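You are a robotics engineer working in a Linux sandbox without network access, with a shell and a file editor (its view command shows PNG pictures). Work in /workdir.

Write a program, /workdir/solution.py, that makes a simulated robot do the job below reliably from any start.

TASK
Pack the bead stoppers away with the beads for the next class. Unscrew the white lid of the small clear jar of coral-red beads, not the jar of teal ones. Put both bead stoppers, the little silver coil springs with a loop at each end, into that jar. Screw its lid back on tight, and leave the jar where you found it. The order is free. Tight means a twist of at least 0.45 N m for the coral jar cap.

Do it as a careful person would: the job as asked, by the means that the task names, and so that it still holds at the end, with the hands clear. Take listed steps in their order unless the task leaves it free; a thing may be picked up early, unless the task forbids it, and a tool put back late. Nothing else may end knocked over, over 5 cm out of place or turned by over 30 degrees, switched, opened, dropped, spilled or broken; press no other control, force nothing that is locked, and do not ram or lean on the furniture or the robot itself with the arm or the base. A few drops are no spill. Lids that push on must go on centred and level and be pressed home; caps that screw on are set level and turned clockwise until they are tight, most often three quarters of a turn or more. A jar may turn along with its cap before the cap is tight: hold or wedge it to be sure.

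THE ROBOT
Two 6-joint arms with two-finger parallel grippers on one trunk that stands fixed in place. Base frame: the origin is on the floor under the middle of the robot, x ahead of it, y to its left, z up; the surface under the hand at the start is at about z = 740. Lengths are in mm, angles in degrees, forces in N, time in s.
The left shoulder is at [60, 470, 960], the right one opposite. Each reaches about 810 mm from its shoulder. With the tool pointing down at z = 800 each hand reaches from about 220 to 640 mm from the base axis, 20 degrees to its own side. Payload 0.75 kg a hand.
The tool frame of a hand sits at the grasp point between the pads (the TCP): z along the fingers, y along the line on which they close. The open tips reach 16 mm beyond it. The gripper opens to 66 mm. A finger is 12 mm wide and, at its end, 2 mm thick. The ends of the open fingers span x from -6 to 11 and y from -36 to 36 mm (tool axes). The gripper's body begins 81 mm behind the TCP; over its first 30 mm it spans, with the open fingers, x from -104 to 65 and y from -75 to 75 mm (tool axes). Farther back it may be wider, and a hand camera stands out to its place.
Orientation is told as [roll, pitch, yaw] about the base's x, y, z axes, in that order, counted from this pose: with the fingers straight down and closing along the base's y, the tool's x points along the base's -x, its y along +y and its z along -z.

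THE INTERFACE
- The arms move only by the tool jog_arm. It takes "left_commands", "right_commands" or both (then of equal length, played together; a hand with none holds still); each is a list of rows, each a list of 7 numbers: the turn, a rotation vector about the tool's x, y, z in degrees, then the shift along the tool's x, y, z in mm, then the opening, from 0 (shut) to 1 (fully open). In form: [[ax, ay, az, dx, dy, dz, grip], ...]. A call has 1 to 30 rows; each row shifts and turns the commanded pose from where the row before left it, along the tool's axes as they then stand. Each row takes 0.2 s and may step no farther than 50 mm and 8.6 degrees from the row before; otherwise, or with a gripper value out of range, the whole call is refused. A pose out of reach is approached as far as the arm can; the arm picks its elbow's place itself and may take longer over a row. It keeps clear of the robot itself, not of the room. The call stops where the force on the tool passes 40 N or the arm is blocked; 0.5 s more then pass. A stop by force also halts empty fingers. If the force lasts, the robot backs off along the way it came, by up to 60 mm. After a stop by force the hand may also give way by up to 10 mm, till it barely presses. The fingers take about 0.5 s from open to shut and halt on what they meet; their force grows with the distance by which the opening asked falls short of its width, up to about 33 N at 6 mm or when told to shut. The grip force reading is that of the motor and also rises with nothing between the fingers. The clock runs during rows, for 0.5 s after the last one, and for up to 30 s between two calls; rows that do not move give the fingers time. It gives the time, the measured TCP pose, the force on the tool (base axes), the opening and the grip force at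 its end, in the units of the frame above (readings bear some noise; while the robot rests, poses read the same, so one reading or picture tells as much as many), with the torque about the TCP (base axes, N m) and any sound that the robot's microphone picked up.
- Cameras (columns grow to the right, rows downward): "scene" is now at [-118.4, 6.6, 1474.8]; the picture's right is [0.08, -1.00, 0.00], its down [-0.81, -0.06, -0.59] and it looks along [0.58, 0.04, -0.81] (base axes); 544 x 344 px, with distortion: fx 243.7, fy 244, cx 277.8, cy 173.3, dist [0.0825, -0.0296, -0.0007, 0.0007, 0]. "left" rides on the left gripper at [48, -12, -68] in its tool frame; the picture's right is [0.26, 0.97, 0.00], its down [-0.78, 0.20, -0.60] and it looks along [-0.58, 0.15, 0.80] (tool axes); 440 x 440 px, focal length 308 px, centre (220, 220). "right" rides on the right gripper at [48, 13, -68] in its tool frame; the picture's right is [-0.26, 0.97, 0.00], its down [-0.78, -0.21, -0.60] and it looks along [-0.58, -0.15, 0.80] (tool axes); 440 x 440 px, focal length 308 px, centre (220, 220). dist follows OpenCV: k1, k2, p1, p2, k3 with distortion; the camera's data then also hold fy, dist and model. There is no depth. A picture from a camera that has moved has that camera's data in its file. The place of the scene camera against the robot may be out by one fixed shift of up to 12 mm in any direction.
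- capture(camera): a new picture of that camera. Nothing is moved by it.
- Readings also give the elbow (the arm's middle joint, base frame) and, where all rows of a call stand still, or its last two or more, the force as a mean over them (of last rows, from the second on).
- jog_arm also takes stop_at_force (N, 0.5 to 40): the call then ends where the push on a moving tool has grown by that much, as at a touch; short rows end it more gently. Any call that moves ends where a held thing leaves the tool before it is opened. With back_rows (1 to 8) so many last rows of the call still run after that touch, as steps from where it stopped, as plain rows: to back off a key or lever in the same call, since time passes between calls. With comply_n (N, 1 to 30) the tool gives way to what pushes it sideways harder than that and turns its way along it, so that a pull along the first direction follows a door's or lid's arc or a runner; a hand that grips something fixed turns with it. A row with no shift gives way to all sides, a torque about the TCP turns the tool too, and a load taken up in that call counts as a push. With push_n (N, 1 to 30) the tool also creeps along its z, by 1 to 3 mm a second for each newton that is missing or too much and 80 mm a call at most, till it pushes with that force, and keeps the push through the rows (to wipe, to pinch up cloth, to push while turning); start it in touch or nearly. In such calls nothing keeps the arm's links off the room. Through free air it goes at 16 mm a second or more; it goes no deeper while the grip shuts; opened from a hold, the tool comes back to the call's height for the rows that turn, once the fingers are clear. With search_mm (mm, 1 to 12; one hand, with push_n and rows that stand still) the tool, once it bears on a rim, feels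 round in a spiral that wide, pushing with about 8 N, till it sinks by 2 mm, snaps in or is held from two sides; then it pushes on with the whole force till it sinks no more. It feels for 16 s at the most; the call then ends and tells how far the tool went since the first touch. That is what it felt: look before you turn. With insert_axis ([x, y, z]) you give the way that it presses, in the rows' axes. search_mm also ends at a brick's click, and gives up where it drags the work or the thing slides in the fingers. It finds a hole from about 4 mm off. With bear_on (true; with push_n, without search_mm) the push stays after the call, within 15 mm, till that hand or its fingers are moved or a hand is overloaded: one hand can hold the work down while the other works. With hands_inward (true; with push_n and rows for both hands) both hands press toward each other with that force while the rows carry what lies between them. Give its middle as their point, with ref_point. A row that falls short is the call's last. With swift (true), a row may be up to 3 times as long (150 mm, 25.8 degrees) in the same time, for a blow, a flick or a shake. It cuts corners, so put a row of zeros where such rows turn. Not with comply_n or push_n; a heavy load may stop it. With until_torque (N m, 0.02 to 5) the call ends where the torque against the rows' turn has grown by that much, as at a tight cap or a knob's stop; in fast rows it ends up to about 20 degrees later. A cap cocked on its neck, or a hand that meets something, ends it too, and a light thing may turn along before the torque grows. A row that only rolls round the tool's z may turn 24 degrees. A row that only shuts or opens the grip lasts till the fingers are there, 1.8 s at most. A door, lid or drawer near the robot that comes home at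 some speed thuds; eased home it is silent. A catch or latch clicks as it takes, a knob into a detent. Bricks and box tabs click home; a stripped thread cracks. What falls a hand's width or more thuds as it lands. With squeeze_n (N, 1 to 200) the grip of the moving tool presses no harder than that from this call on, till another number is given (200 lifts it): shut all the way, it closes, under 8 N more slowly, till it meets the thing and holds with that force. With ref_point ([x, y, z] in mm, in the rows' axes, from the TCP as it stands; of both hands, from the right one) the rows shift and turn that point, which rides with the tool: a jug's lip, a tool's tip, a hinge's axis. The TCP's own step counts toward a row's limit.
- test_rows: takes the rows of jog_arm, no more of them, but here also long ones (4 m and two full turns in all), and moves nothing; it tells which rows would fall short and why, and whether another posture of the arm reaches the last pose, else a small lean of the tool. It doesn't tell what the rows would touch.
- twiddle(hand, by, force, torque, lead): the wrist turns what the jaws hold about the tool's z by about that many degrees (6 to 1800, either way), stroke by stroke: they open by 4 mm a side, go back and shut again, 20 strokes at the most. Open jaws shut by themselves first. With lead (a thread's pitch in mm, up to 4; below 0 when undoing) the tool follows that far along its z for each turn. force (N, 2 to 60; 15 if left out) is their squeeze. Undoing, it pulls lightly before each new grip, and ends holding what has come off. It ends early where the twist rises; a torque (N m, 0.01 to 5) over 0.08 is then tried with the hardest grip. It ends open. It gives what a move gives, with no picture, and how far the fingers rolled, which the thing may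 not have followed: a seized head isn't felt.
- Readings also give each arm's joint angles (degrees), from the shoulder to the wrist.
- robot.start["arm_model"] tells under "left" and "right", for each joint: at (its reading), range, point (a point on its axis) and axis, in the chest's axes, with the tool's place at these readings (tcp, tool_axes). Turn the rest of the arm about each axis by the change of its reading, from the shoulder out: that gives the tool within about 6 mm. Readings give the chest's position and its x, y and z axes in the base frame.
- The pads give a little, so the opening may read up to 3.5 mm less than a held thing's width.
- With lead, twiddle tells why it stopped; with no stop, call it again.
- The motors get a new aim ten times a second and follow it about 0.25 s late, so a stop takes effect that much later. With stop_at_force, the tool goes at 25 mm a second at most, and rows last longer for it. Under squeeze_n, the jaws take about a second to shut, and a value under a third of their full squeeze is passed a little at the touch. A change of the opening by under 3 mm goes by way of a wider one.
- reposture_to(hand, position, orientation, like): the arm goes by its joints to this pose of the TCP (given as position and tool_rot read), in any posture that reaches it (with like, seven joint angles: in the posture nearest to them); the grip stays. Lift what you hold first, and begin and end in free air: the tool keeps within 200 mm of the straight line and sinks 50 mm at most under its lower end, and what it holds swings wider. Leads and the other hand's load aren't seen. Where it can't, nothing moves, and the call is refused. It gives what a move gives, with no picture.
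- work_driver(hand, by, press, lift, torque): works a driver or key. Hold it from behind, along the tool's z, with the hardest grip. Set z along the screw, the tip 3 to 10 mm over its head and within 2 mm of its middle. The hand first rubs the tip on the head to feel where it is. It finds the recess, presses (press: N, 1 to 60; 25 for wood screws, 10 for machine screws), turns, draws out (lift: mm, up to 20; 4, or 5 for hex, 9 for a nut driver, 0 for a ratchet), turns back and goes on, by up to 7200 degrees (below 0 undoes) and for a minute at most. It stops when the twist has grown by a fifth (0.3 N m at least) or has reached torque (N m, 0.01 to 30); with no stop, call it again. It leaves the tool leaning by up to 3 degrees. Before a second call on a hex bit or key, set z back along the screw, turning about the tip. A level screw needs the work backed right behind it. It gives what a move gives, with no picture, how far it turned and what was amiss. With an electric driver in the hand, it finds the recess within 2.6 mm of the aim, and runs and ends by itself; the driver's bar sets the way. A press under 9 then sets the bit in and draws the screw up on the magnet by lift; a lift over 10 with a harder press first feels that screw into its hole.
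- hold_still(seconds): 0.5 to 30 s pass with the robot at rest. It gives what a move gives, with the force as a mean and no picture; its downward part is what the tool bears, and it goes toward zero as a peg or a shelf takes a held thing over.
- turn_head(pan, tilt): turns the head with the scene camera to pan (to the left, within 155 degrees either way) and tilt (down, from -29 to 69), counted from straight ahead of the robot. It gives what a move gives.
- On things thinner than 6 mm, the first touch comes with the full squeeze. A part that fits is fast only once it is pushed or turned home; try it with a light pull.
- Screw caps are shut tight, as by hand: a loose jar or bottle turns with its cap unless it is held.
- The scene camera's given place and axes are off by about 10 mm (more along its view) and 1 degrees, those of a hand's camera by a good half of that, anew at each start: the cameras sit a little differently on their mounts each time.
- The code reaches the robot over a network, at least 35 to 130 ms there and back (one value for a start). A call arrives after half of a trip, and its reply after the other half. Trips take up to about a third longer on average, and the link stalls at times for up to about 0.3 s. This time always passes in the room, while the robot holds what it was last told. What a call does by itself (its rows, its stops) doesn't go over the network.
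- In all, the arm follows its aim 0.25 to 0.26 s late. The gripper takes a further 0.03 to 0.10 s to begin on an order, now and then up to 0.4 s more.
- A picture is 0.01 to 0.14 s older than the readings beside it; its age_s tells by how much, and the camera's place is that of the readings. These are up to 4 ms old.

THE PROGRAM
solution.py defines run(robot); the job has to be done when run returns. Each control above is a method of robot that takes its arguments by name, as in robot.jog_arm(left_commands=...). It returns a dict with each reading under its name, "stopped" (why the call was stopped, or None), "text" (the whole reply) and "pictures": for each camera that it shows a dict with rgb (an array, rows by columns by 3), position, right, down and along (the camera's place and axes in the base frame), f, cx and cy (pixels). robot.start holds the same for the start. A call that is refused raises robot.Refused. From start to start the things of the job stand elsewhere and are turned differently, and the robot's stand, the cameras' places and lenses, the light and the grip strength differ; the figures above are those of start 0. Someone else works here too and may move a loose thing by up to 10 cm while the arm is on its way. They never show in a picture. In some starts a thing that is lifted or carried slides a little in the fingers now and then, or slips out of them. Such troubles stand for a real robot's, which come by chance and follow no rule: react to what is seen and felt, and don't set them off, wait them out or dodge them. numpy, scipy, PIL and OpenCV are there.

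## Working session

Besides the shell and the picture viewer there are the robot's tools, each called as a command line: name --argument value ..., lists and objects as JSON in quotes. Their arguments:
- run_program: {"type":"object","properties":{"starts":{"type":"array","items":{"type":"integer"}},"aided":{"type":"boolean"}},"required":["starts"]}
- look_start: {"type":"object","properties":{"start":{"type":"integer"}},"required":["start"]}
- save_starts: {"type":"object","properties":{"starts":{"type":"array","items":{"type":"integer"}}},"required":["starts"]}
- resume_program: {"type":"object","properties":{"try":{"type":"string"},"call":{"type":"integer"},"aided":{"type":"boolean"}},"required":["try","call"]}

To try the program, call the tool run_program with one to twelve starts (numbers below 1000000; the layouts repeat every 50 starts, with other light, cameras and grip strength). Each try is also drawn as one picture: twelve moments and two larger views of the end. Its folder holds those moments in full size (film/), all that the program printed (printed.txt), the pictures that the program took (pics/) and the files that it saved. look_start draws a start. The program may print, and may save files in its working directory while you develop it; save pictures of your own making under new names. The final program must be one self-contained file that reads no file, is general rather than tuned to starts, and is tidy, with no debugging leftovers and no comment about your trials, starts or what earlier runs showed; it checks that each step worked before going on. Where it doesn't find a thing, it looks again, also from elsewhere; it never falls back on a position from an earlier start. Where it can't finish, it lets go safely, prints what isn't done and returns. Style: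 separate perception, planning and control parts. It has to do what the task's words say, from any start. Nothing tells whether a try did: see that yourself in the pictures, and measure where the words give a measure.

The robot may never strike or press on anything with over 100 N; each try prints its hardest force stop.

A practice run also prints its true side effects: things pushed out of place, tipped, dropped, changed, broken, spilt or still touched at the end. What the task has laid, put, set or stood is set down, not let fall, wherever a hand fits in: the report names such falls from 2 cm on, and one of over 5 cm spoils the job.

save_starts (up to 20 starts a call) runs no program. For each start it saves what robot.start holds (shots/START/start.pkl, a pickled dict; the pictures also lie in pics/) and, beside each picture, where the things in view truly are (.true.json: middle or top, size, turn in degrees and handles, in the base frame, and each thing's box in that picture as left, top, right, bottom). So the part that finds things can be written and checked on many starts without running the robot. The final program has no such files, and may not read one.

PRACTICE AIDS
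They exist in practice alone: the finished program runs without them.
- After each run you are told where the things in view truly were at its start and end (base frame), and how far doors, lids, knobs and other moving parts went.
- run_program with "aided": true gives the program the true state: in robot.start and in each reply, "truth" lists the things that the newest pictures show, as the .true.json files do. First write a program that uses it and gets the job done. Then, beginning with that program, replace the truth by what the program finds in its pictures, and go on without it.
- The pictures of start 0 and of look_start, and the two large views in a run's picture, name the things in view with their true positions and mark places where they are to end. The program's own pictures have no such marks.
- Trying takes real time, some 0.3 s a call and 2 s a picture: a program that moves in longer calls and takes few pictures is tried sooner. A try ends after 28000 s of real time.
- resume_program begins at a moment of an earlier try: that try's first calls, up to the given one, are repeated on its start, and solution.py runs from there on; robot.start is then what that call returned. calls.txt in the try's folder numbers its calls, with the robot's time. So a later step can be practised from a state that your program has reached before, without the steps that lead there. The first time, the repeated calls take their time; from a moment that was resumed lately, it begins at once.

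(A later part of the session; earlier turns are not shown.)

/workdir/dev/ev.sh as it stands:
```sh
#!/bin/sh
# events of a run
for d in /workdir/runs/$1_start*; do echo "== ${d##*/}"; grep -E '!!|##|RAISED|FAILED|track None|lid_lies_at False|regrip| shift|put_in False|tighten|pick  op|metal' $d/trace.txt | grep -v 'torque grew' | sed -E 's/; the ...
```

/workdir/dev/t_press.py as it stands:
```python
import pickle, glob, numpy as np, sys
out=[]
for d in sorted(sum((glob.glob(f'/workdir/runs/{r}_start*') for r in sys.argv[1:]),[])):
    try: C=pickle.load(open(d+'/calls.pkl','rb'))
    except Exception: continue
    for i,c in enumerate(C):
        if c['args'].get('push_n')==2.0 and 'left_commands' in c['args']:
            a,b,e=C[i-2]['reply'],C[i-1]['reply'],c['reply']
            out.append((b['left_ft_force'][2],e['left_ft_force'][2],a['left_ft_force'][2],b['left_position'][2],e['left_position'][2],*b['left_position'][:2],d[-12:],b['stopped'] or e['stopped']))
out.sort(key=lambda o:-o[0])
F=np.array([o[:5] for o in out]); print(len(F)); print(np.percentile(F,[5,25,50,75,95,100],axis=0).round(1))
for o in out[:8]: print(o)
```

```bash
cd /workdir; cp final_v9.py solution.py; dev/ev.sh 048 220; python3 dev/t_press.py 048; grep -A1 -B1 'track' runs/048_start93/trace.txt | cut -c1-130; for d in runs/048_start*; do echo "== ${d##*/} $(grep -E ' twist|tighten' $d/trace.txt | awk '/twist/{printf "%s@%d ", $2, $3; next}{printf "[%s] ", $3}')"; done
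```

```text
== 048_start90
   ## right opening 58.9 -> 58.0 at 98.0 pos [475.6, -359.7, 915.6]
   !! left 134.2 stopped in row 1 (left hand): the force on the tool passed its limit at 40 N (the readings F[4.5, -2.0, 1.1] T[-0.12, 0.21, 0.05] q[ 44.9  33.1 105.3  -4.   43.2 -78.4]
   ## left opening 18.9 -> 14.5 at 135.2 pos [354.8, 189.3, 754.9]
   !! left 200.7 stopped in row 13 (left hand): the held thing left the tool F[-0.7, 3.4, -2.1] T[-0.28, -0.19, -0.04] q[63.4 40.  53.7 -2.7 71.9 12.4]
   ## left opening 14.3 -> 0.0 at 200.7 pos [331.3, -51.3, 938.8]
   ## sound 200.7 ['heard: thud']
204 put_in False v28  
   ## right opening 57.8 -> 57.1 at 238.0 pos [488.9, -509.6, 918.4]
295 lid_lies_at False v46  
   ## right opening 57.1 -> 56.0 at 313.6 pos [347.8, -148.3, 880.3]
331 tighten 0.31 v48  
339 tighten 0.79 v49  
   !! left 354.9 left hand out of reach, approached as far as the arm can F[-2.2, -0.5, -10.1] T[-0.32, -0.31, 0.04] q[ 63.6  11.3 115.6   0.8  -1.3  15.2]
   !! reposture left 354.9 -> 357.7 moved [ -3.2   0.7 -42.9  -0.8  95.9  45.3]
metal 0 96 100
== 048_start93
   ## right opening 58.8 -> 57.1 at 91.3 pos [451.7, -423.1, 913.9]
   !! left 139.3 stopped in row 10 (left hand): the held thing left the tool F[9.4, -13.8, 1.1] T[-0.42, -0.09, -0.04] q[58.5 38.1 61.3  1.7 63.7 24.7]
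   ## left opening 13.8 -> 0.0 at 139.3 pos [361.8, -32.5, 918.9]
   ## sound 139.3 ['heard: thud']
144 put_in False v21  
298 tighten 0.31 v48  
306 tighten 0.81 v49  
   !! right 416.9 stopped in row 1 (right hand): the force on the tool passed its limit at 40 N (the reading F[-2.2, -3.2, 4.6] T[0.29, -0.08, 0.06] q[ 65.7  37.3  98.5 -21.8  56.2   0.5]
   ## right opening 10.7 -> 9.0 at 419.8 pos [284.3, -124.0, 788.6]
   !! left 460.2 left hand out of reach, approached as far as the arm can F[1.0, -5.1, 5.4] T[0.42, 0.19, 0.13] q[65.6 29.8 94.1 -0.1  0.7  2. ]
   !! reposture left 460.2 -> 461.9 moved [ -0.1   7.8  10.9   0.4 -45.4   0.5]
   ## right opening 57.8 -> 56.1 at 523.8 pos [349.5, -198.4, 880.1]
558 pick  v81  ead jar[351, -199, 836]y-92t0 jar cap[452, -421, 901]y-101t0 stopper[247, -49, 744]y64t133
574 pick  v83  ead jar[351, -199, 836]y-92t0 jar cap[452, -421, 902]y-101t0 stopper[247, -49, 744]y64t133
590 pick  v85  ead jar[351, -199, 836]y-92t0 jar cap[452, -421, 902]y-101t0 stopper[247, -49, 744]y64t133
606 pick  v87  ead jar[351, -199, 836]y-92t0 jar cap[453, -421, 902]y-101t1 stopper[247, -49, 744]y64t133
690 tighten 0.31 v104  
700 tighten 0.78 v105  
   !! right 744.5 right hand out of reach, approached as far as the arm can F[0.8, 2.9, 4.9] T[-0.31, 0.04, 0.02] q[66.4 38.4 92.2 -0.6 47.8  0.7]
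   !! right 745.3 right hand out of reach, approached as far as the arm can F[1.1, 2.6, 5.3] T[-0.36, 0.06, 0.06] q[66.4 38.5 92.3 -0.6 47.8  0.7]
   ## right opening 11.8 -> 9.2 at 748.5 pos [249.0, -41.9, 789.9]
883 pick  v130  ead jar[351, -199, 836]y-92t0 jar cap[457, -421, 906]y-37t1 stopper[241, -52, 744]y62t133
899 pick  v132  ead jar[351, -199, 836]y-92t0 jar cap[457, -421, 906]y-37t1 stopper[241, -52, 744]y62t133
915 pick  v134  ead jar[351, -199, 836]y-92t0 jar cap[457, -421, 906]y-37t1 stopper[241, -52, 744]y62t133
   !! left 941.7 left hand out of reach, approached as far as the arm can F[-0.4, -0.4, 5.0] T[0.35, 0.24, 0.05] q[ 70.7  55.5  58.7   2.2  65.6 -44.3]
   ## left opening 12.7 -> 9.0 at 944.8 pos [236.0, -57.7, 785.7]
1028 tighten 0.32 v148  
1035 tighten 0.77 v149  
metal 6 13 110 137 165 254
== 048_start95
   ## left opening 52.4 -> 51.8 at 79.7 pos [350.3, -138.7, 832.3]
   ## right opening 59.4 -> 56.9 at 88.2 pos [478.6, -359.5, 910.0]
258 tighten 0.42 v36  
267 tighten 0.78 v37  
metal 6 159 281
7
[[ 4.600e+00  5.000e+00 -3.300e+00  7.592e+02  7.535e+02]
 [ 4.800e+00  5.600e+00 -2.700e+00  7.602e+02  7.545e+02]
 [ 5.100e+00  7.000e+00 -2.500e+00  7.613e+02  7.562e+02]
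 [ 5.400e+00  7.500e+00 -2.400e+00  7.623e+02  7.576e+02]
 [ 5.700e+00  9.500e+00 -1.200e+00  7.638e+02  7.589e+02]
 [ 5.800e+00  1.020e+01 -7.000e-01  7.640e+02  7.590e+02]]
(5.8, 7.9, -2.2, 761.3, 754.3, 239.7, 11.0, '/048_start93', None)
(5.5, 10.2, -0.7, 759.0, 754.7, 357.6, 187.9, '/048_start90', None)
(5.3, 7.1, -2.7, 761.4, 753.1, 397.6, 54.7, '/048_start90', None)
(5.1, 5.0, -2.6, 759.5, 758.6, 237.4, -56.2, '/048_start93', None)
(5.0, 5.1, -2.5, 764.0, 759.0, 313.8, 101.6, '/048_start95', None)
(4.6, 6.0, -2.5, 763.3, 756.6, 397.4, 96.1, '/048_start93', None)
(4.6, 7.0, -3.6, 760.8, 756.2, 390.9, 150.6, '/048_start95', None)
   l settle<4.0 n1 miss[-0.1 -0.9  2.9] q[40.2 76. ] 
   track st[398.1  95.  748.8] h12 s0.33 [ 9.7 -1.4 70.1] v18
   l settle<2.0 n2 miss[ 0.8 -0.7  1.4] q[43.2 76.9] 
   track st[395.5  93.8 751.9] h15 s0.30 [ 6.   0.5 35.6] v19
   l settle<1.5 n1 miss[-1.   0.2 -0.1] q[44.1 77.6] 
   track st[395.4  94.3 750. ] h12 s0.28 [ 1.8 -0.  27.1] v20
   l settle<1.4 n4 miss[-0.3  0.7 -1.1] q[44.5 77.4] 
--
   l settle<4.0 n2 miss[-0.1 -0.9  0.3] q[37.6 81.4] 
   track st[242.3  13.3 744.7] h24 s0.18 [-3.4 -2.  71.6] v24
   l settle<2.0 n2 miss[-0.4 -0.8  0.8] q[40.9 82.5] 
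   track st[241.5  13.3 744.7] h27 s0.18 [ 2.7 -1.  38.1] v25
   l settle<1.5 n4 miss[ 0.1  0.1 -0.3] q[42.3 82.7] 
   track st[241.1  13.7 744.7] h27 s0.15 [ 2.3 -0.5 25. ] v26
   l settle<1.4 n0 miss[ 0.5 -0.3 -0.3] q[42.3 82.7] 
--
   r settle<4.0 n1 miss[-0.6  0.9 -1.1] q[60.3 46.6] 
   track st[ 363.9 -142.   752.6] h303 s0.24 [-0.8  0.9 60.7] v55
   r settle<2.0 n3 miss[-0.7 -0.3  0.5] q[57.2 56.9] 
   track st[ 363.8 -142.6  750.2] h303 s0.20 [-7.1 -0.8 37.2] v56
   r settle<1.5 n4 miss[0.6 0.5 1.8] q[56.7 59.9] 
   track st[ 364.1 -142.9  751.2] h303 s0.17 [-5.1  0.1 24. ] v57
   r settle<1.4 n0 miss[0.2 0.9 0.9] q[56.7 59.9] 
--
   r settle<4.0 n2 miss[-0.7  0.2 -1.2] q[38.6 83.4] 
   track st[ 286.4 -129.4  744.7] h78 s0.16 [-2.1  1.6 69.4] v59
   r settle<2.0 n2 miss[-0.8 -0.3  0.3] q[35.8 96.3] 
   track st[ 285.6 -129.8  744.7] h81 s0.16 [-0.8  3.7 36.7] v60
   r settle<1.5 n3 miss[0.3 0.2 0.3] q[36.5 97.9] 
   track st[ 285.4 -132.4  744.7] h81 s0.14 [ 1.8  3.8 25.4] v61
   r settle<1.4 n3 miss[-0.5 -0.7  0.1] q[36.1 98.7] 
--
   l settle<4.0 n1 miss[0.4 0.8 0.7] q[48.8 60. ] 
   track st[246.7 -48.9 744.7] h69 s0.26 [-6.3  1.  72. ] v81
554 pinch  op 66.0/56.1 v81  
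--
   l settle<4.0 n1 miss[-0.9  0.4  3.1] q[48.6 59.9] 
   track st[247.  -48.5 744.7] h66 s0.26 [-3.7  0.8 74.4] v83
569 pinch  op 66.0/56.1 v83  
--
   l settle<4.0 n1 miss[-0.3  2.1  0.8] q[48.6 60.3] 
   track st[247.1 -48.6 744.7] h66 s0.26 [-4.4  1.7 72.1] v85
586 pinch  op 66.0/56.1 v85  
--
   l settle<4.0 n1 miss[-0.8  0.3  1.1] q[48.8 59.8] 
   track st[246.7 -48.6 744.7] h66 s0.27 [-4.1  1.3 72.4] v87
602 pinch  op 66.0/56.1 v87  
--
   r settle<4.0 n1 miss[-0.3 -1.   1.7] q[31.9 91.7] 
   track st[245.1 -47.5 744.7] h66 s0.23 [-0.5 -3.8 73. ] v108
   r settle<2.0 n1 miss[-1.2 -0.4 -1.3] q[36.1 92.4] 
   track st[245.1 -47.9 744.7] h66 s0.23 [ 2.1 -1.2 36. ] v109
   r settle<1.5 n1 miss[1.  0.4 0.2] q[37.6 92. ] 
   track st[245.5 -47.7 744.7] h66 s0.21 [ 3.   0.5 25.5] v110
   r settle<1.4 n0 miss[0.6 0.2 0.2] q[37.6 92. ] 
--
   l settle<4.0 n1 miss[-0.   1.3 -0.4] q[49.  59.7] 
   track st[240.5 -51.8 744.7] h66 s0.26 [-4.5  1.9 70.9] v130
879 pinch  op 65.7/58.9 v130  
--
   l settle<4.0 n1 miss[-0.9  0.1  0.8] q[49.1 59.3] 
   track st[240.1 -52.2 744.7] h66 s0.27 [-4.6  0.9 72.1] v132
895 pinch  op 65.7/58.9 v132  
--
   l settle<4.0 n1 miss[0.5 0.7 1.5] q[49.  59.5] 
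   track st[240.7 -52.2 744.7] h66 s0.25 [-4.6  0.5 72.8] v134
911 pinch  op 65.7/58.9 v134  
--
   l settle<4.0 n1 miss[-0.3 -1.5  1.9] q[50.  57.4] 
   track st[240.7 -52.2 744.7] h66 s0.28 [-0.4 -2.4 73.2] v136
   l settle<2.0 n1 miss[ 0.1 -0.6 -0.5] q[53.2 58.4] 
   track st[238.9 -53.6 744.7] h66 s0.24 [ 1.  -1.5 36.8] v137
   l settle<1.5 n1 miss[ 0.6  0.  -0.8] q[54.4 58.6] 
   track st[238.5 -53.  744.7] h66 s0.17 [ 2.8 -1.2 24.5] v138
   l settle<1.4 n3 miss[-0.3  0.3 -0.5] q[54.3 58.8] 
== 048_start90 0.05@88 0.24@88 0.43@88 0.5@89 [0.31] 0.49@90 0.47@91 0.54@92 0.55@93 0.71@93 0.74@94 0.78@95 0.83@96 0.88@97 0.9@98 [0.79] 
== 048_start93 0.0@94 0.17@94 0.42@94 0.59@94 [0.31] 0.7@95 0.63@96 0.67@97 0.73@98 0.81@99 0.78@100 0.79@101 0.76@102 0.94@102 0.96@103 [0.81] -0.02@88 0.23@88 0.4@89 0.54@89 [0.31] 0.56@90 0.63@91 0.64@92 0.67@93 0.71@94 0.74@94 0.7@95 0.71@97 0.8@97 0.87@98 0.83@99 0.89@100 [0.78] 0.09@93 0.33@93 0.43@93 0.54@94 [0.32] 0.69@95 0.74@95 0.8@96 0.71@98 0.86@99 0.82@99 0.87@100 0.88@101 0.88@102 [0.77] 
== 048_start95 -0.01@92 0.19@92 0.44@92 0.51@93 0.56@94 [0.42] 0.64@94 0.61@96 0.68@96 0.73@97 0.75@98 0.8@99 0.83@100 0.74@101 0.93@102 0.9@103 [0.78] 
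```

```bash
cd /workdir; ls; wc -l src/*.py solution.py; cmp solution.py final_v9.py && echo same
```

```text
__pycache__
build.sh
dev
final_v7.py
final_v8.py
final_v9.py
lay.py
pics
runs
shots
solution.py
src
src_v1
src_v2
src_v3
src_v4
src_v5
src_v6
src_v7
src_v8
src_v9
start0
   189 src/10_head.py
   351 src/20_perception.py
   115 src/25_stoppers.py
   171 src/30_planning.py
   260 src/40_control.py
   711 src/50_task.py
  1797 solution.py
  3594 total
same
```

```bash
cd /workdir; cat src/50_task.py
```

```text
# ---------------------------------------------------------------------------------------------------------------------
# The job
# ---------------------------------------------------------------------------------------------------------------------

STOPPER_COUNT = 2
THREAD_PITCH, THREAD_TURN = 3.5, 255.0
SEATED_HEIGHT = 3.5                     # of a lid that rests on the neck, over its place when closed
TIGHT_TORQUE, TORQUE_MARGIN = 0.45, 0.15        # the margin is for the wrist's friction, which grows with the load
SNUG_TORQUE, AIMED_TORQUE = 0.3, 0.76


class LostSight(Failure):
    """A thing is not where it was last seen."""


class Mark:
    """The middle of the closed lid as an arm finds it in one posture, with the hand's lean there."""

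    def __init__(self, arm, centre):
        self.arm, self.centre, self.lean = arm, centre, arm.lean

    def recall(self, drift=0.0):
        self.arm.lean = self.lean
        return self.centre + drift


def see_lid(arm, guess, spread):
    """The lid near the guess; if it doesn't show, the hand backs off a little and looks again."""
    lid = find_lid(arm.look(), guess, spread)
    if lid is None:
        lid = find_lid(arm.look(), guess, spread + 15, tilt_spread=8)
    if lid is None and not arm.holding:
        arm.move(arm.pose.advanced(-15), step=8)
        lid = find_lid(arm.look(), guess, spread + 15)
    if lid is None:
        raise LostSight(f"the {arm.side} camera doesn't find the lid")
    return lid


def count_near(point, places):
    return sum(np.linalg.norm(point - place) < 30 for place in places)


def attempt(step, undo, times=3):
    """Run step; where it loses sight of something, undo it and start it afresh."""
    for times_left in reversed(range(times)):
        try:
            return step()
        except LostSight:
            undo()
            if not times_left:
                raise


class Jar:
    """Finding, holding, opening and closing the jar."""

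    def __init__(self, rig, left, right):
        self.rig, self.left, self.right = rig, left, right
        self.front = self.side = self.mouth = self.top = None       # marks for the four postures at the jar
        self.front_pose = self.release_pitch = None                 # the left hand's stand-off; its slant at the mouth
        self.seat = None                                            # the closed lid, in the holding left hand's frame
        self.seat_over_beads = None                                 # the way from the beads to there
        self.home = None                                            # where the right hand first found the lid
        self.drift = np.zeros(3)                                    # how far the jar has moved since it was marked
        self.lid_state = "untouched"

    @property
    def centre(self):
        return self.top.centre + self.drift

    # --- Finding it --------------------------------------------------------------------------------------------------

    def guesses(self):
        """Places where the lid may be: where it was, then by the head's camera, then by a sweep of the left hand."""
        def within_reach(view):
            places = [place + UP * BEADS_UNDER_LID for place, _ in coral_patches(view, LID_Z - BEADS_UNDER_LID)]
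            return [place for place in places if np.linalg.norm(place - left.kinematics.shoulder) < 850 and
                    np.linalg.norm(place - right.kinematics.shoulder) < 700]

        left, right = self.left, self.right
        if self.home is not None:
            yield self.home
        yield from within_reach(self.rig.scene_view())
        for pan in (-20, 10):
            self.rig.call("turn_head", pan=pan, tilt=55)
            yield from within_reach(self.rig.scene_view())
        for point in plan_survey((330, 470), (-200, 0, 200), LID_Z, left.pose.p):
            right.stand_aside(point)
            view = left.look_at(point, 300)
            yield from within_reach(view) if view else []

    def find(self):
        """Find coral beads under a white lid with the left camera; gives roughly the lid's middle."""
        for guess in self.guesses():
            self.right.stand_aside(guess)
            view = self.left.look_at(guess - UP * 20, 230)
            beads = view and locate_beads(view, guess - UP * BEADS_UNDER_LID, 150)
            if beads is not None and is_white(view, Lid(beads + UP * BEADS_UNDER_LID)):
                return beads + UP * BEADS_UNDER_LID
        raise Failure("the jar of coral beads wasn't found")

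    def mark_front(self, guess):
        """Note where the jar is for the stand-off from which the left camera will watch it."""
        left = self.left
        self.front_pose = plan_view(left.kinematics, left.mount, guess - UP * 30, 200)
        if self.front_pose is None:
            raise Failure("the jar is out of the left hand's reach")
        left.swing(self.front_pose)
        left.settle(self.front_pose, 3)
        beads = locate_beads(left.look(), guess - UP * BEADS_UNDER_LID, 60)
        if beads is None:
            raise LostSight("the left camera doesn't find the jar")
        self.front, self.drift = Mark(left, beads + UP * BEADS_UNDER_LID), np.zeros(3)

    def mark_mouth(self, centre):
        """While the lid is on and easy to see, note where the jar is for the posture that will fill it. Where the lid
        doesn't stand out from what lies behind it, look from higher or lower."""
        left, places = self.left, list(IN_SIGHT)
        self.release_pitch = plan_release_pitch(left.kinematics, centre)
        for _ in range(7):
            left.swing(Pose.placing(places[0], centre, left.lean @ facing(left.kinematics, centre, self.release_pitch)))
            lid = find_lid(left.look(), Lid(centre), (6, 30, 2.5), tilt_spread=2)
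            if lid is None:
                places.append(places.pop(0))
                continue
            expected, centre = centre, left.level_by(lid).centre
            if np.linalg.norm(centre - expected) < 5:
                self.mouth = Mark(left, centre)
                left.swing(self.front_pose)
                return
        left.swing(self.front_pose)
        raise LostSight("the left camera gets no clear view of the lid")

    def inspect(self):
        """See from the front where the open jar stands now; gives that view and where the beads are in it."""
        left = self.left
        expected = self.front.recall(self.drift) - UP * BEADS_UNDER_LID
        for _ in range(3):
            pose = self.front_pose.shifted(self.drift)
            left.swing(pose)
            left.settle(pose, 2.5)
            view = left.look()
            beads = locate_beads(view, expected, 130)
            if beads is not None:
                surprise = np.linalg.norm(beads - expected)
                self.drift, expected = self.drift + beads - expected, beads
                if surprise < 8:
                    return view, beads
        raise Failure("the open jar is no longer in sight")

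    # --- The left hand on the jar ------------------------------------------------------------------------------------

    def go_beside(self, centre):
        """Bring the left hand level with the jar, short of it; gives the lid as seen from there."""
        left = self.left
        grip = plan_jar_grip(left.kinematics, centre)
        left.swing(grip.advanced(-115).shifted(UP * 25))
        left.settle(grip.advanced(-80), 4)
        guess = nearest_beads(left.look(), centre - UP * BEADS_UNDER_LID) + UP * BEADS_UNDER_LID
        if np.linalg.norm(guess - centre) > 100:
            raise LostSight("the jar isn't in front of the left hand")
        left.settle(plan_jar_grip(left.kinematics, guess).advanced(-75), 8)
        return left.level_by(see_lid(left, Lid(guess), 25))

    def hold_closed(self, centre):
        left = self.left
        lid = self.go_beside(centre)
        for back, within in ((24, 2.0), (0, 1.5)):
            left.settle(plan_jar_grip(left.kinematics, lid.centre).advanced(-back), within, step=12)
            lid = left.level_by(see_lid(left, lid, 7))
        self.clasp(lid.centre)
        self.seat = see_lid(left, lid, 5).seen_from(left.pose)
        self.side = Mark(left, left.pose.outward(self.seat.centre))
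        beads = locate_beads_beside(left.look(), self.side.centre - UP * BEADS_UNDER_LID)
        self.seat_over_beads = None if beads is None else self.side.centre - beads

    def hold_open(self):
        left = self.left
        self.inspect()
        centre = self.side.recall(self.drift)
        grip = plan_jar_grip(left.kinematics, centre)
        left.swing(grip.advanced(-115).shifted(UP * 25))
        for back, within in ((65, 4.0), (24, 1.5)):
            left.settle(grip.advanced(-back), within)
        centre = self.centre_by_beads(centre)
        self.clasp(centre)
        self.note_seat(centre)

    def centre_by_beads(self, guess):
        """The middle of the closed lid, going by the beads before the left hand; the guess if they don't tell."""
        if self.seat_over_beads is None:
            return guess
        beads = locate_beads_beside(self.left.look(), guess - self.seat_over_beads)
        return guess if beads is None else beads + self.seat_over_beads

    def note_seat(self, guess):
        """Note how high and how deep the jar lies in the left hand; sideways the fingers centre it."""
        centre = self.left.pose.inward(self.centre_by_beads(guess))
        self.seat = Lid([centre[0], self.seat.centre[1], centre[2]], self.seat.axis)

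    def clasp(self, centre):
        left = self.left
        grip = plan_jar_grip(left.kinematics, centre)
        left.settle(grip, 1.3, step=8)
        if np.linalg.norm((left.pose.p - grip.p) * [1, 1, 0.6]) > 5:
            raise LostSight("the left hand doesn't get round the jar")
        left.set_grip(0)
        if abs(left.opening - 2 * JAR_RADIUS) > 7:
            raise LostSight("the left hand missed the jar")

    def unclasp(self):
        """If the left hand is beside the jar, open it and draw it back."""
        left = self.left
        held = left.pose
        if held.p[2] < LID_Z and held.R[2, 2] > -0.4:
            left.set_grip(FULL_OPENING)
            left.move(held.advanced(-65), step=12)
            left.move(held.advanced(-115).shifted(UP * 50))

    # --- The right hand on the lid -----------------------------------------------------------------------------------

    def grip_lid(self, lid, roll):
        """Take the lid from above, with the wrist at that roll."""
        right = self.right
        if np.linalg.norm(right.pose.p - lid.centre) > 60:
            right.swing(Pose(lid.centre + UP * 70, facing(right.kinematics, lid.centre, 90)))
            lid = right.level_by(see_lid(right, lid, 35))
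        right.roll(roll - right.joints[5], pace=20)
        for _ in range(3):
            right.settle(plan_lid_grip(right.pose, lid).advanced(-24), 2.0, step=10)
            lid = see_lid(right, lid, 10)
            grip = plan_lid_grip(right.pose, lid)
            right.settle(grip.advanced(-18), 1.2, step=5)
            right.move(grip, step=4, pressing=True)
            if right.pose.p[2] < grip.p[2] + 7:
                break
        else:
            raise LostSight("the right fingers land on top of the lid")
        lid = see_lid(right, lid, 6)
        right.settle(plan_lid_grip(right.pose, lid), 1.2)
        right.set_grip(0)
        if abs(right.opening - 2 * LID_RADIUS) > 5:
            raise LostSight("the right hand missed the lid")
        return lid

    def let_go_of_lid(self, height):
        self.right.set_grip(FULL_OPENING)
        self.right.move(self.right.pose.advanced(-height), step=8)

    def regrip_lid(self, roll):
        lid = LID_IN_HAND.carried_by(self.right.pose)
        self.let_go_of_lid(20)
        attempt(lambda: self.grip_lid(lid, roll), undo=lambda: self.let_go_of_lid(20))

    def check_lid_held(self):
        if not self.right.holding:
            raise LostSight("the lid has slipped out of the right hand")

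    def lid_in_hand(self):
        """The held lid in the right hand's frame."""
        right = self.right
        self.check_lid_held()
        lid = find_lid(right.look(), LID_IN_HAND.carried_by(right.pose), 12, tilt_spread=10)
        return lid.seen_from(right.pose) if lid else LID_IN_HAND

    def find_fallen_lid(self):
        """Look for the lid on the jar, then on the table under the right hand's way."""
        right, (x, y, _) = self.right, self.centre
        survey = plan_survey((x - 60, x + 80), (y - 130, y - 270, y - 410), TABLE_Z + LID_HEIGHT / 2, right.pose.p)
        for point in [self.centre, *survey]:
            view = right.look_at(point, 250)
            lid = view and find_lid(view, Lid(point), (100, 100, 10), least_support=0.86)
            if lid:
                return lid
        raise Failure("the lid has slipped out of the right hand and wasn't found again")

    def regain_lid(self):
        """Take up the lid that has slipped out of the right hand, while the left one holds the jar."""
        right = self.right
        right.rise()
        right.set_grip(FULL_OPENING)
        lid = self.find_fallen_lid()
        on_jar = lid.centre[2] > LID_Z - 25
        if not on_jar and not can_take_lid(right.kinematics, lid.centre, self.centre):
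            raise Failure("the lid has fallen where the right hand can't get at it")
        attempt(lambda: self.grip_lid(lid, -ROLL_RANGE if on_jar else 0), undo=lambda: self.let_go_of_lid(65))
        if on_jar:
            self.unscrew()
        right.rise()

    def lid_over_seat(self, height):
        """The place at that height over the closed lid's, and the held lid: as the left camera sees it, or else by the
        right hand's reckoning."""
        seat = self.seat.carried_by(self.left.pose)
        goal = Lid(seat.centre + seat.axis * height, seat.axis)
        for spread, tilt_spread in ((12, 3), (22, 7)):
            lid = find_lid(self.left.look(), goal, spread, tilt_spread, least_support=0.68)
            if lid:
                return goal, lid
        lid = self.lid_in_hand().carried_by(self.right.pose)
        return goal, Lid(seat.centre + lid.centre - self.centre, lid.axis)

    def lid_lies_at(self, height, within):
        goal, lid = self.lid_over_seat(height)
        return abs(lid.centre[2] - goal.centre[2]) < within and angle_between(lid.axis, goal.axis) < 4

    def shift(self, shift):
        """Set the closed jar, which the right hand holds by its lid, down a little to one side."""
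        right = self.right
        start = right.pose
        right.settle(start.shifted(UP * 5), 2, step=3)
        right.settle(start.shifted(UP * 5 + shift), 1.5, step=5)
        right.move(start.shifted(shift - UP * 2), step=2, pressing=True)

    # --- Opening -----------------------------------------------------------------------------------------------------

    def open(self):
        attempt(self.take_hold, undo=self.let_go)
        self.unscrew()
< truncated lines 323-397 >
... 2.5 or angle_between(in_hand.axis, LID_IN_HAND.axis) > 4:
            right.roll(20, THREAD_PITCH)
            self.regrip_lid(-ROLL_RANGE)

    def line_up_lid(self, in_hand):
        """Bring the lid level and 11 mm over its closed place; gives the shift that is still missing."""
        right = self.right
        for tries_left in reversed(range(5)):
            self.check_lid_held()
            goal, lid = self.lid_over_seat(11)
            miss = goal.centre - lid.centre
            if not tries_left or np.linalg.norm(miss[:2]) < 0.9 and angle_between(lid.axis, goal.axis) < 1.5:
                return miss
            target = Lid(right.pose.outward(in_hand.centre) + miss, goal.axis)
            right.settle(plan_lid_grip(right.pose, target, Lid(in_hand.centre, right.pose.R.T @ lid.axis)), 0.9, step=5)

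    def lower_lid(self, miss, search_width):
        """Lower the lined-up lid, feeling round if it lands on the rim; tells whether it sits on the neck."""
        right = self.right
        right.move(right.pose.shifted(miss - UP * 11), step=2, pressing=True)
        if self.lid_lies_at(SEATED_HEIGHT, 2.0):
            return True
        self.check_lid_held()
        right.feel_round(search_width, push=7.0)
        return self.lid_lies_at(SEATED_HEIGHT, 2.0)

    def screw_on(self):
        """Turn the lid clockwise until it is tight; tells whether it went down straight."""
        right = self.right
        turned, drag = 0.0, 0.2
        while turned < 2.5 * THREAD_TURN:
            if right.joints[5] > ROLL_RANGE - 35:
                self.regrip_lid(-ROLL_RANGE)
            start = right.joints[5]
            room, free = ROLL_RANGE - 25 - start, THREAD_TURN - 50 - turned
            if free > 10:
                stopped = right.roll(min(room, free), THREAD_PITCH, until_torque=0.35)
                drag = drag if stopped else np.clip(right.twist, 0.08, 0.3)
            else:
                stopped = right.roll(room, THREAD_PITCH, pace=3, until_torque=0.25)
            if stopped and self.tighten(SNUG_TORQUE, drag) > SNUG_TORQUE:
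                if not self.lid_lies_at(0, 2.0):
                    return False
                if self.tighten(AIMED_TORQUE, drag) > TIGHT_TORQUE + TORQUE_MARGIN:
                    self.lid_state = "tight"
                    return True
                self.lid_state, turned = "shut, but not tight", turned + THREAD_TURN / 2
            turned += max(right.joints[5] - start, 10)
        return self.lid_state != "loose"

    def tighten(self, aim, drag):
        """Wind the wrist up degree by degree until the torque reaches aim or grows no more; gives the greatest torque
        beyond the wrist's own drag. The lid moves in jerks, so only the mean over three steps counts."""
        right = self.right
        twists, peak, steps_since_peak = [0.0, 0.0], 0.0, 0
        while peak <= aim and steps_since_peak < 8 and len(twists) < 40 and right.joints[5] < ROLL_RANGE + 5:
            right.roll(1.0)
            twists.append(right.twist - drag)
            torque = np.mean(twists[-3:])
            peak, steps_since_peak = (torque, 0) if torque > peak else (peak, steps_since_peak + 1)
        return peak

    def put_home(self):
        """Let go of the closed jar, and set it back if it has strayed from where it was found."""
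        right = self.right
        self.let_go_of_lid(25)
        self.unclasp()
        for _ in range(3):
            lid = see_lid(right, Lid(LID_IN_HAND.carried_by(right.pose.advanced(25)).centre), 12)
            self.drift = lid.centre - self.top.centre
            if np.linalg.norm((self.home - lid.centre)[:2]) < 5:
                break
            self.shift((self.home - self.grip_lid(lid, 0).centre) * [1, 1, 0])
            self.let_go_of_lid(25)
        self.let_go()

    def let_go(self):
        """Take both hands away from the jar."""
        if self.right.pose.p[2] < LID_Z + 50:
            self.let_go_of_lid(60)
        self.unclasp()


class Picker:
    """One hand's work on the table: finding stoppers, picking them up and laying things down."""

    FAINT, CLEAR = 0.055, 0.075         # scores of a stopper from afar

    def __init__(self, arm, other_arm, jar, survey_xs, survey_ys):
        self.arm, self.other_arm, self.jar = arm, other_arm, jar
        self.survey_xs, self.survey_ys = np.array(survey_xs), np.array(survey_ys)
        self.hints, self.examined, self.misses, self.given_up = [], [], [], []

    def look_at(self, point):
        self.other_arm.stand_aside(point)
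        return self.arm.look_at(point, 270)

    def note(self, view, half_width=160):
        """Keep what may be stoppers on the table as hints; gives the clear ones that are still worth a try."""
        found = find_stoppers(view, view.sighted(TABLE_Z + COIL_RADIUS), half_width, self.FAINT)
        found = [stopper for stopper in found if not count_near(stopper.centre, self.given_up)]
        for stopper in found:
            if not count_near(stopper.centre, self.hints + (self.examined if stopper.score < self.CLEAR else [])):
                self.hints.append(stopper.centre)
        return [stopper for stopper in found if stopper.score > self.CLEAR]

    def fetch(self):
        """Look at the hinted places, then all round the jar, and pick up the first stopper that can be had; gives its
        outline in the tool frame, or None."""
        jar = self.jar.centre
        survey = plan_survey(jar[0] + self.survey_xs, jar[1] + self.survey_ys, TABLE_Z, self.arm.pose.p)
        self.examined, self.misses = [], []
        for _ in range(25):
            if not self.hints and not survey:
                break
            point = (self.hints or survey).pop(0)
            self.examined.append(point)
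            view = self.look_at(point)
            found = self.note(view) if view else []
            load = self.try_for(found[0]) if found else None
            if load is not None:
                return load
        return None

    def try_for(self, stopper):
        """Pick the stopper up or else draw it nearer; gives what pick gives. If it stays on the table, it is noted for
        another try, or given up after several."""
        self.hints = [hint for hint in self.hints if not count_near(hint, [stopper.centre])]
        axes = plan_pick(self.arm.kinematics, stopper, self.jar.centre)
        load = None if axes is None else self.pick(stopper, axes)
        if load is None:
            place = self.draw_nearer(stopper) if axes is None else stopper.centre
            self.misses.append(place)
            if count_near(place, self.misses) < 4:
                self.hints.insert(0, place)
            else:
                self.given_up.append(place)
        return load

    def pick(self, stopper, axes):
        """Pinch the stopper across its coil and lift it; gives its outline in the tool frame, or None."""
        arm, load = self.arm, None
        stopper = self.pinch(stopper, axes, PICK_OPENING)
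        if stopper and arm.holding and arm.opening < 18:
            on_table = Pose(np.r_[arm.pose.p[:2], pick_pose(stopper, axes).p[2]], arm.pose.R)
            load = on_table.inward(stopper_points(stopper))
        elif stopper:
            arm.set_grip(PICK_OPENING)
        arm.rise()
        if load is None or not arm.holding:
            arm.set_grip(FULL_OPENING)
            return None
        return load - [0, load[:24, 1].mean(), 0]

    def draw_nearer(self, stopper):
        """Move a stopper that can't be picked up as it lies, just above the table; gives where to look for it."""
        arm = self.arm
        plan = plan_draw(arm.kinematics, stopper.centre, self.jar.centre)
        if plan is None:
            return stopper.centre
        axes, shift = plan
        if self.pinch(stopper, axes, WIDE_OPENING) and arm.holding:
            lifted = arm.pose.shifted(UP * 9)
            arm.move(lifted, step=4)
            arm.move(lifted.shifted(shift), step=10)
            arm.touch_down(rows=7)
        place = np.r_[arm.pose.p[:2], stopper.centre[2]]
        arm.set_grip(WIDE_OPENING)
        arm.rise()
        arm.set_grip(FULL_OPENING)
        return place

    def pinch(self, stopper, axes, opening):
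        """Come down to the stopper picture by picture, set the fingertips on the table and close them; gives the
        stopper as last seen, or None if it is gone."""
        arm = self.arm
        self.other_arm.stand_aside(stopper.centre)
        arm.swing(at_travel_height(stand_off(pick_pose(stopper, axes), 60)))
        for distance, within, spread in ((60, 4.0, 35), (26, 2.0, 10), (HOVER, 1.5, 6)):
            arm.settle(stand_off(pick_pose(stopper, axes), distance), within, step=max(12, distance / 3), tries=4)
            heading, stopper = stopper.heading, track_stopper(arm.look(), stopper, spread)
            if stopper is None or abs(wrapped(stopper.heading - heading, 180)) > 35:
                return None
            axes = turn(UP * wrapped(stopper.heading - heading, 180)) @ axes
            if arm.opening > opening + 5:
                arm.set_grip(opening)
        arm.settle(stand_off(pick_pose(stopper, axes), HOVER), 1.4, step=8, tries=4)
        arm.move(pick_pose(stopper, axes), step=4, pressing=True)
        arm.touch_down()
        arm.set_grip(0)
        return stopper

    def lay_down(self, toward):
        """Lay what the hand holds on bare table beside the jar, on the side toward that point; gives the place."""
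        arm, jar = self.arm, self.jar.centre
        place = np.r_[jar[:2] + 170 * unit((toward - jar)[:2]), TABLE_Z + COIL_RADIUS]
        arm.rise()
        view = self.look_at(place)
        spot = view and Stopper(find_bare_spot(view, place, 40), bearing(place - arm.kinematics.shoulder), 1.0)
        axes = spot and plan_pick(arm.kinematics, spot, jar)
        if axes is None:
            raise Failure(f"the {arm.side} hand finds no place for what it holds")
        pose = pick_pose(spot, axes)
        arm.swing(at_travel_height(pose))
        arm.settle(pose.shifted(UP * 28), 4)
        arm.move(pose.shifted(UP * 16), step=4, pressing=True)
        arm.touch_down(rows=9)
        arm.set_grip(arm.opening + 16)
        arm.rise()
        arm.set_grip(FULL_OPENING)
        return spot.centre


class Job:
    """The whole job: the left hand packs, and the right one passes over what the left one can't pick up."""

    def __init__(self, robot):
        rig = Rig(robot)
        self.left, self.right = Arm(rig, "left"), Arm(rig, "right")
        self.jar = Jar(rig, self.left, self.right)
        self.packer = Picker(self.left, self.right, self.jar, (-70, 80), (360, 200, 40, -120))
        self.helper = Picker(self.right, self.left, self.jar, (-60, 100), (100, -60, -220))
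        self.packed = 0

    def do(self):
        for arm in (self.left, self.right):
            arm.renew_aim()
            arm.calibrate_camera()
        self.packer.note(self.left.look(), half_width=220)
        for rounds_left in reversed(range(3)):
            self.jar.open()
            more_in_reach = self.pack()
            self.jar.close()
            if self.packed == STOPPER_COUNT or not rounds_left or not (more_in_reach or self.pass_over()):
                return

    def pack(self):
        """Put stoppers into the open jar; tells whether it had to stop with some still within the left hand's reach."""
        metal = metal_area(*self.jar.inspect())
        for _ in range(4 * STOPPER_COUNT):
            load = self.packer.fetch()
            if load is None:
                return False
            let_go = self.put_in(load)
            if self.left.holding:
                self.packer.hints.insert(0, self.packer.lay_down(self.left.kinematics.shoulder))
                return True
            self.left.set_grip(FULL_OPENING)
            before, metal = metal, metal_area(*self.jar.inspect())
            self.packed += metal > before + (12 if let_go else 40)
            if self.packed == STOPPER_COUNT:
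                return False
        return True

    def put_in(self, load):
        """Lower the stopper into the jar's mouth and let it go there; tells whether it got that far."""
        arm, jar = self.left, self.jar
        jar.inspect()
        opening = max(arm.opening + 7, 20.0)
        mouth = jar.mouth.recall(jar.drift) + UP * RIM_OVER_LID
        pose = plan_release(mouth, arm.lean @ facing(arm.kinematics, mouth, jar.release_pitch), load, opening)
        if not arm.holding or not reaches(arm.kinematics, arm.as_read(pose), stretch=0.985):
            return False
        arm.swing(pose.shifted(UP * 52))
        arm.move(pose.shifted(UP * 34), step=8)
        if arm.settle(pose.shifted(UP * 18), 2.0, step=8, tries=4):
            arm.settle(pose, 2.5, step=5, tries=4)
        arrived = arm.holding and np.linalg.norm((arm.pose.p - pose.p) * [1, 1, 0.4]) < 6
        if arrived:
            arm.set_grip(opening)
        arm.move(Pose([*arm.pose.p[:2], pose.p[2] + 35], arm.pose.R), step=8)
        return arrived

    def pass_over(self):
        """With the jar closed, lay a stopper where the left hand can have it; tells whether there was one."""
        self.left.swing_joints(self.left.rest_joints)
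        self.helper.hints, self.helper.given_up = self.packer.given_up, []
        for _ in range(3):
            if self.helper.fetch() is None:
                return False
            place = self.helper.lay_down(self.left.kinematics.shoulder)
            view = self.helper.look_at(place)
            if view and any(np.linalg.norm(found.centre - place) < 60 for found in self.helper.note(view)):
                self.packer.hints, self.packer.given_up = [place], []
                return True
        return False

    def wind_down(self):
        """Put down whatever is held and take the hands clear."""
        self.jar.unclasp()
        if self.left.holding:
            self.packer.lay_down(self.left.kinematics.shoulder)
        self.left.rise()
        if self.right.holding and (self.jar.lid_state == "off" or self.right.opening < LID_RADIUS):
            self.left.swing_joints(self.left.rest_joints)
            self.helper.lay_down(self.right.kinematics.shoulder)
        self.jar.let_go()

    def undone(self):
        """What is left of the job, in words."""
        things = [] if self.jar.lid_state == "tight" else [f"the lid is {self.jar.lid_state}"]
        if self.packed < STOPPER_COUNT:
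            things.append(f"{STOPPER_COUNT - self.packed} of {STOPPER_COUNT} stoppers were not seen to go into the jar")
        return things


def run(robot):
    job = Job(robot)
    for step in (job.do, job.wind_down):
        try:
            step()
        except Exception as trouble:                # whatever went wrong, the hands still have to let go
            print(f"Stopped: {trouble}.")
    undone = job.undone()
    print(f"Not done: {'; '.join(undone)}." if undone else "Both stoppers are in the jar and its lid is tight.")
```

```bash
cd /workdir; sed -n 315,402p src/50_task.py
```

```text
        right.settle(start.shifted(UP * 5 + shift), 1.5, step=5)
        right.move(start.shifted(shift - UP * 2), step=2, pressing=True)

    # --- Opening -----------------------------------------------------------------------------------------------------

    def open(self):
        attempt(self.take_hold, undo=self.let_go)
        self.unscrew()
        attempt(self.carry_lid_aside, undo=self.regain_lid)
        self.unclasp()

    def take_hold(self):
        """Get the jar into the left hand and its lid into the right one; shift it first if it is too far for that."""
        left, right = self.left, self.right
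        from_afar = self.find()
        from_side = self.go_beside(from_afar).centre
        shift = plan_jar_shift(left.kinematics, from_side, left.lean)
        left.move(left.pose.advanced(-40).shifted(UP * 25))
        if shift.any():
            found = self.grip_lid(Lid(from_afar), 0).centre
            self.home = found if self.home is None else self.home
            self.shift(shift)
            self.let_go_of_lid(60)
            right.stand_aside(from_afar)
        self.mark_front(from_afar + shift)
        self.mark_mouth(from_side + shift)
        self.hold_closed(from_side + shift)
        self.top = Mark(right, self.grip_lid(Lid(from_afar + shift), ROLL_RANGE).centre)
        self.home = self.top.centre if self.home is None else self.home

    def unscrew(self):
        """Turn the wrist back to its end and lift the lid. If that wasn't enough, go on with a light twist only."""
        right = self.right
        self.lid_state = "loose"
        for most_torque in (3.0, 0.4, 0.4):
            right.roll(-ROLL_RANGE - right.joints[5], THREAD_PITCH, until_torque=most_torque)
            turned = right.pose
            right.move(turned.advanced(-11), step=3)
            goal, lid = self.lid_over_seat(13)
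            if lid.centre[2] > goal.centre[2] - 6:
                self.lid_state = "off"
                return
            right.move(turned, step=3, pressing=True)
            self.regrip_lid(ROLL_RANGE)
        raise Failure("the lid doesn't come off")

    def carry_lid_aside(self):
        self.right.move(self.right.pose.shifted(UP * 20), step=10)
        self.right.stand_aside(self.centre)
        self.check_lid_held()

    # --- Closing -----------------------------------------------------------------------------------------------------

    def close(self):
        attempt(self.hold_open, undo=self.unclasp)
        for _ in range(3):
            attempt(self.seat_lid, undo=self.regain_lid)
            if self.screw_on():
                self.put_home()
                return
            self.unscrew()
            self.note_seat(self.left.pose.outward(self.seat.centre))
        raise Failure("the lid doesn't go on straight")

    def seat_lid(self):
        """Bring the lid over the jar, line it up by the left camera and set it on the neck."""
        right = self.right
        centre = self.top.recall(self.drift)
        if np.linalg.norm(right.pose.p - centre) > 60:
            over = Pose(centre + UP * 35, facing(right.kinematics, centre, 90))
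            right.swing_joints(np.r_[right.kinematics.posture(right.as_read(over))[:5], -ROLL_RANGE])
        in_hand = self.lid_in_hand()
        right.settle(plan_lid_grip(right.pose, Lid(centre + UP * 15), in_hand), 2, step=8)
        for search_width in (3.0, 4.5, 6.0, 8.0):
            if self.lower_lid(self.line_up_lid(in_hand), search_width):
                break
            right.move(right.pose.shifted(UP * 8), step=3)
            self.note_seat(self.left.pose.outward(self.seat.centre))
        else:
            raise Failure("the lid doesn't sit on the neck")
        self.lid_state = "loose"
        in_hand = self.lid_in_hand()
        if np.linalg.norm(in_hand.centre[:2]) > 2.5 or angle_between(in_hand.axis, LID_IN_HAND.axis) > 4:
            right.roll(20, THREAD_PITCH)
            self.regrip_lid(-ROLL_RANGE)

    def line_up_lid(self, in_hand):
        """Bring the lid level and 11 mm over its closed place; gives the shift that is still missing."""
```

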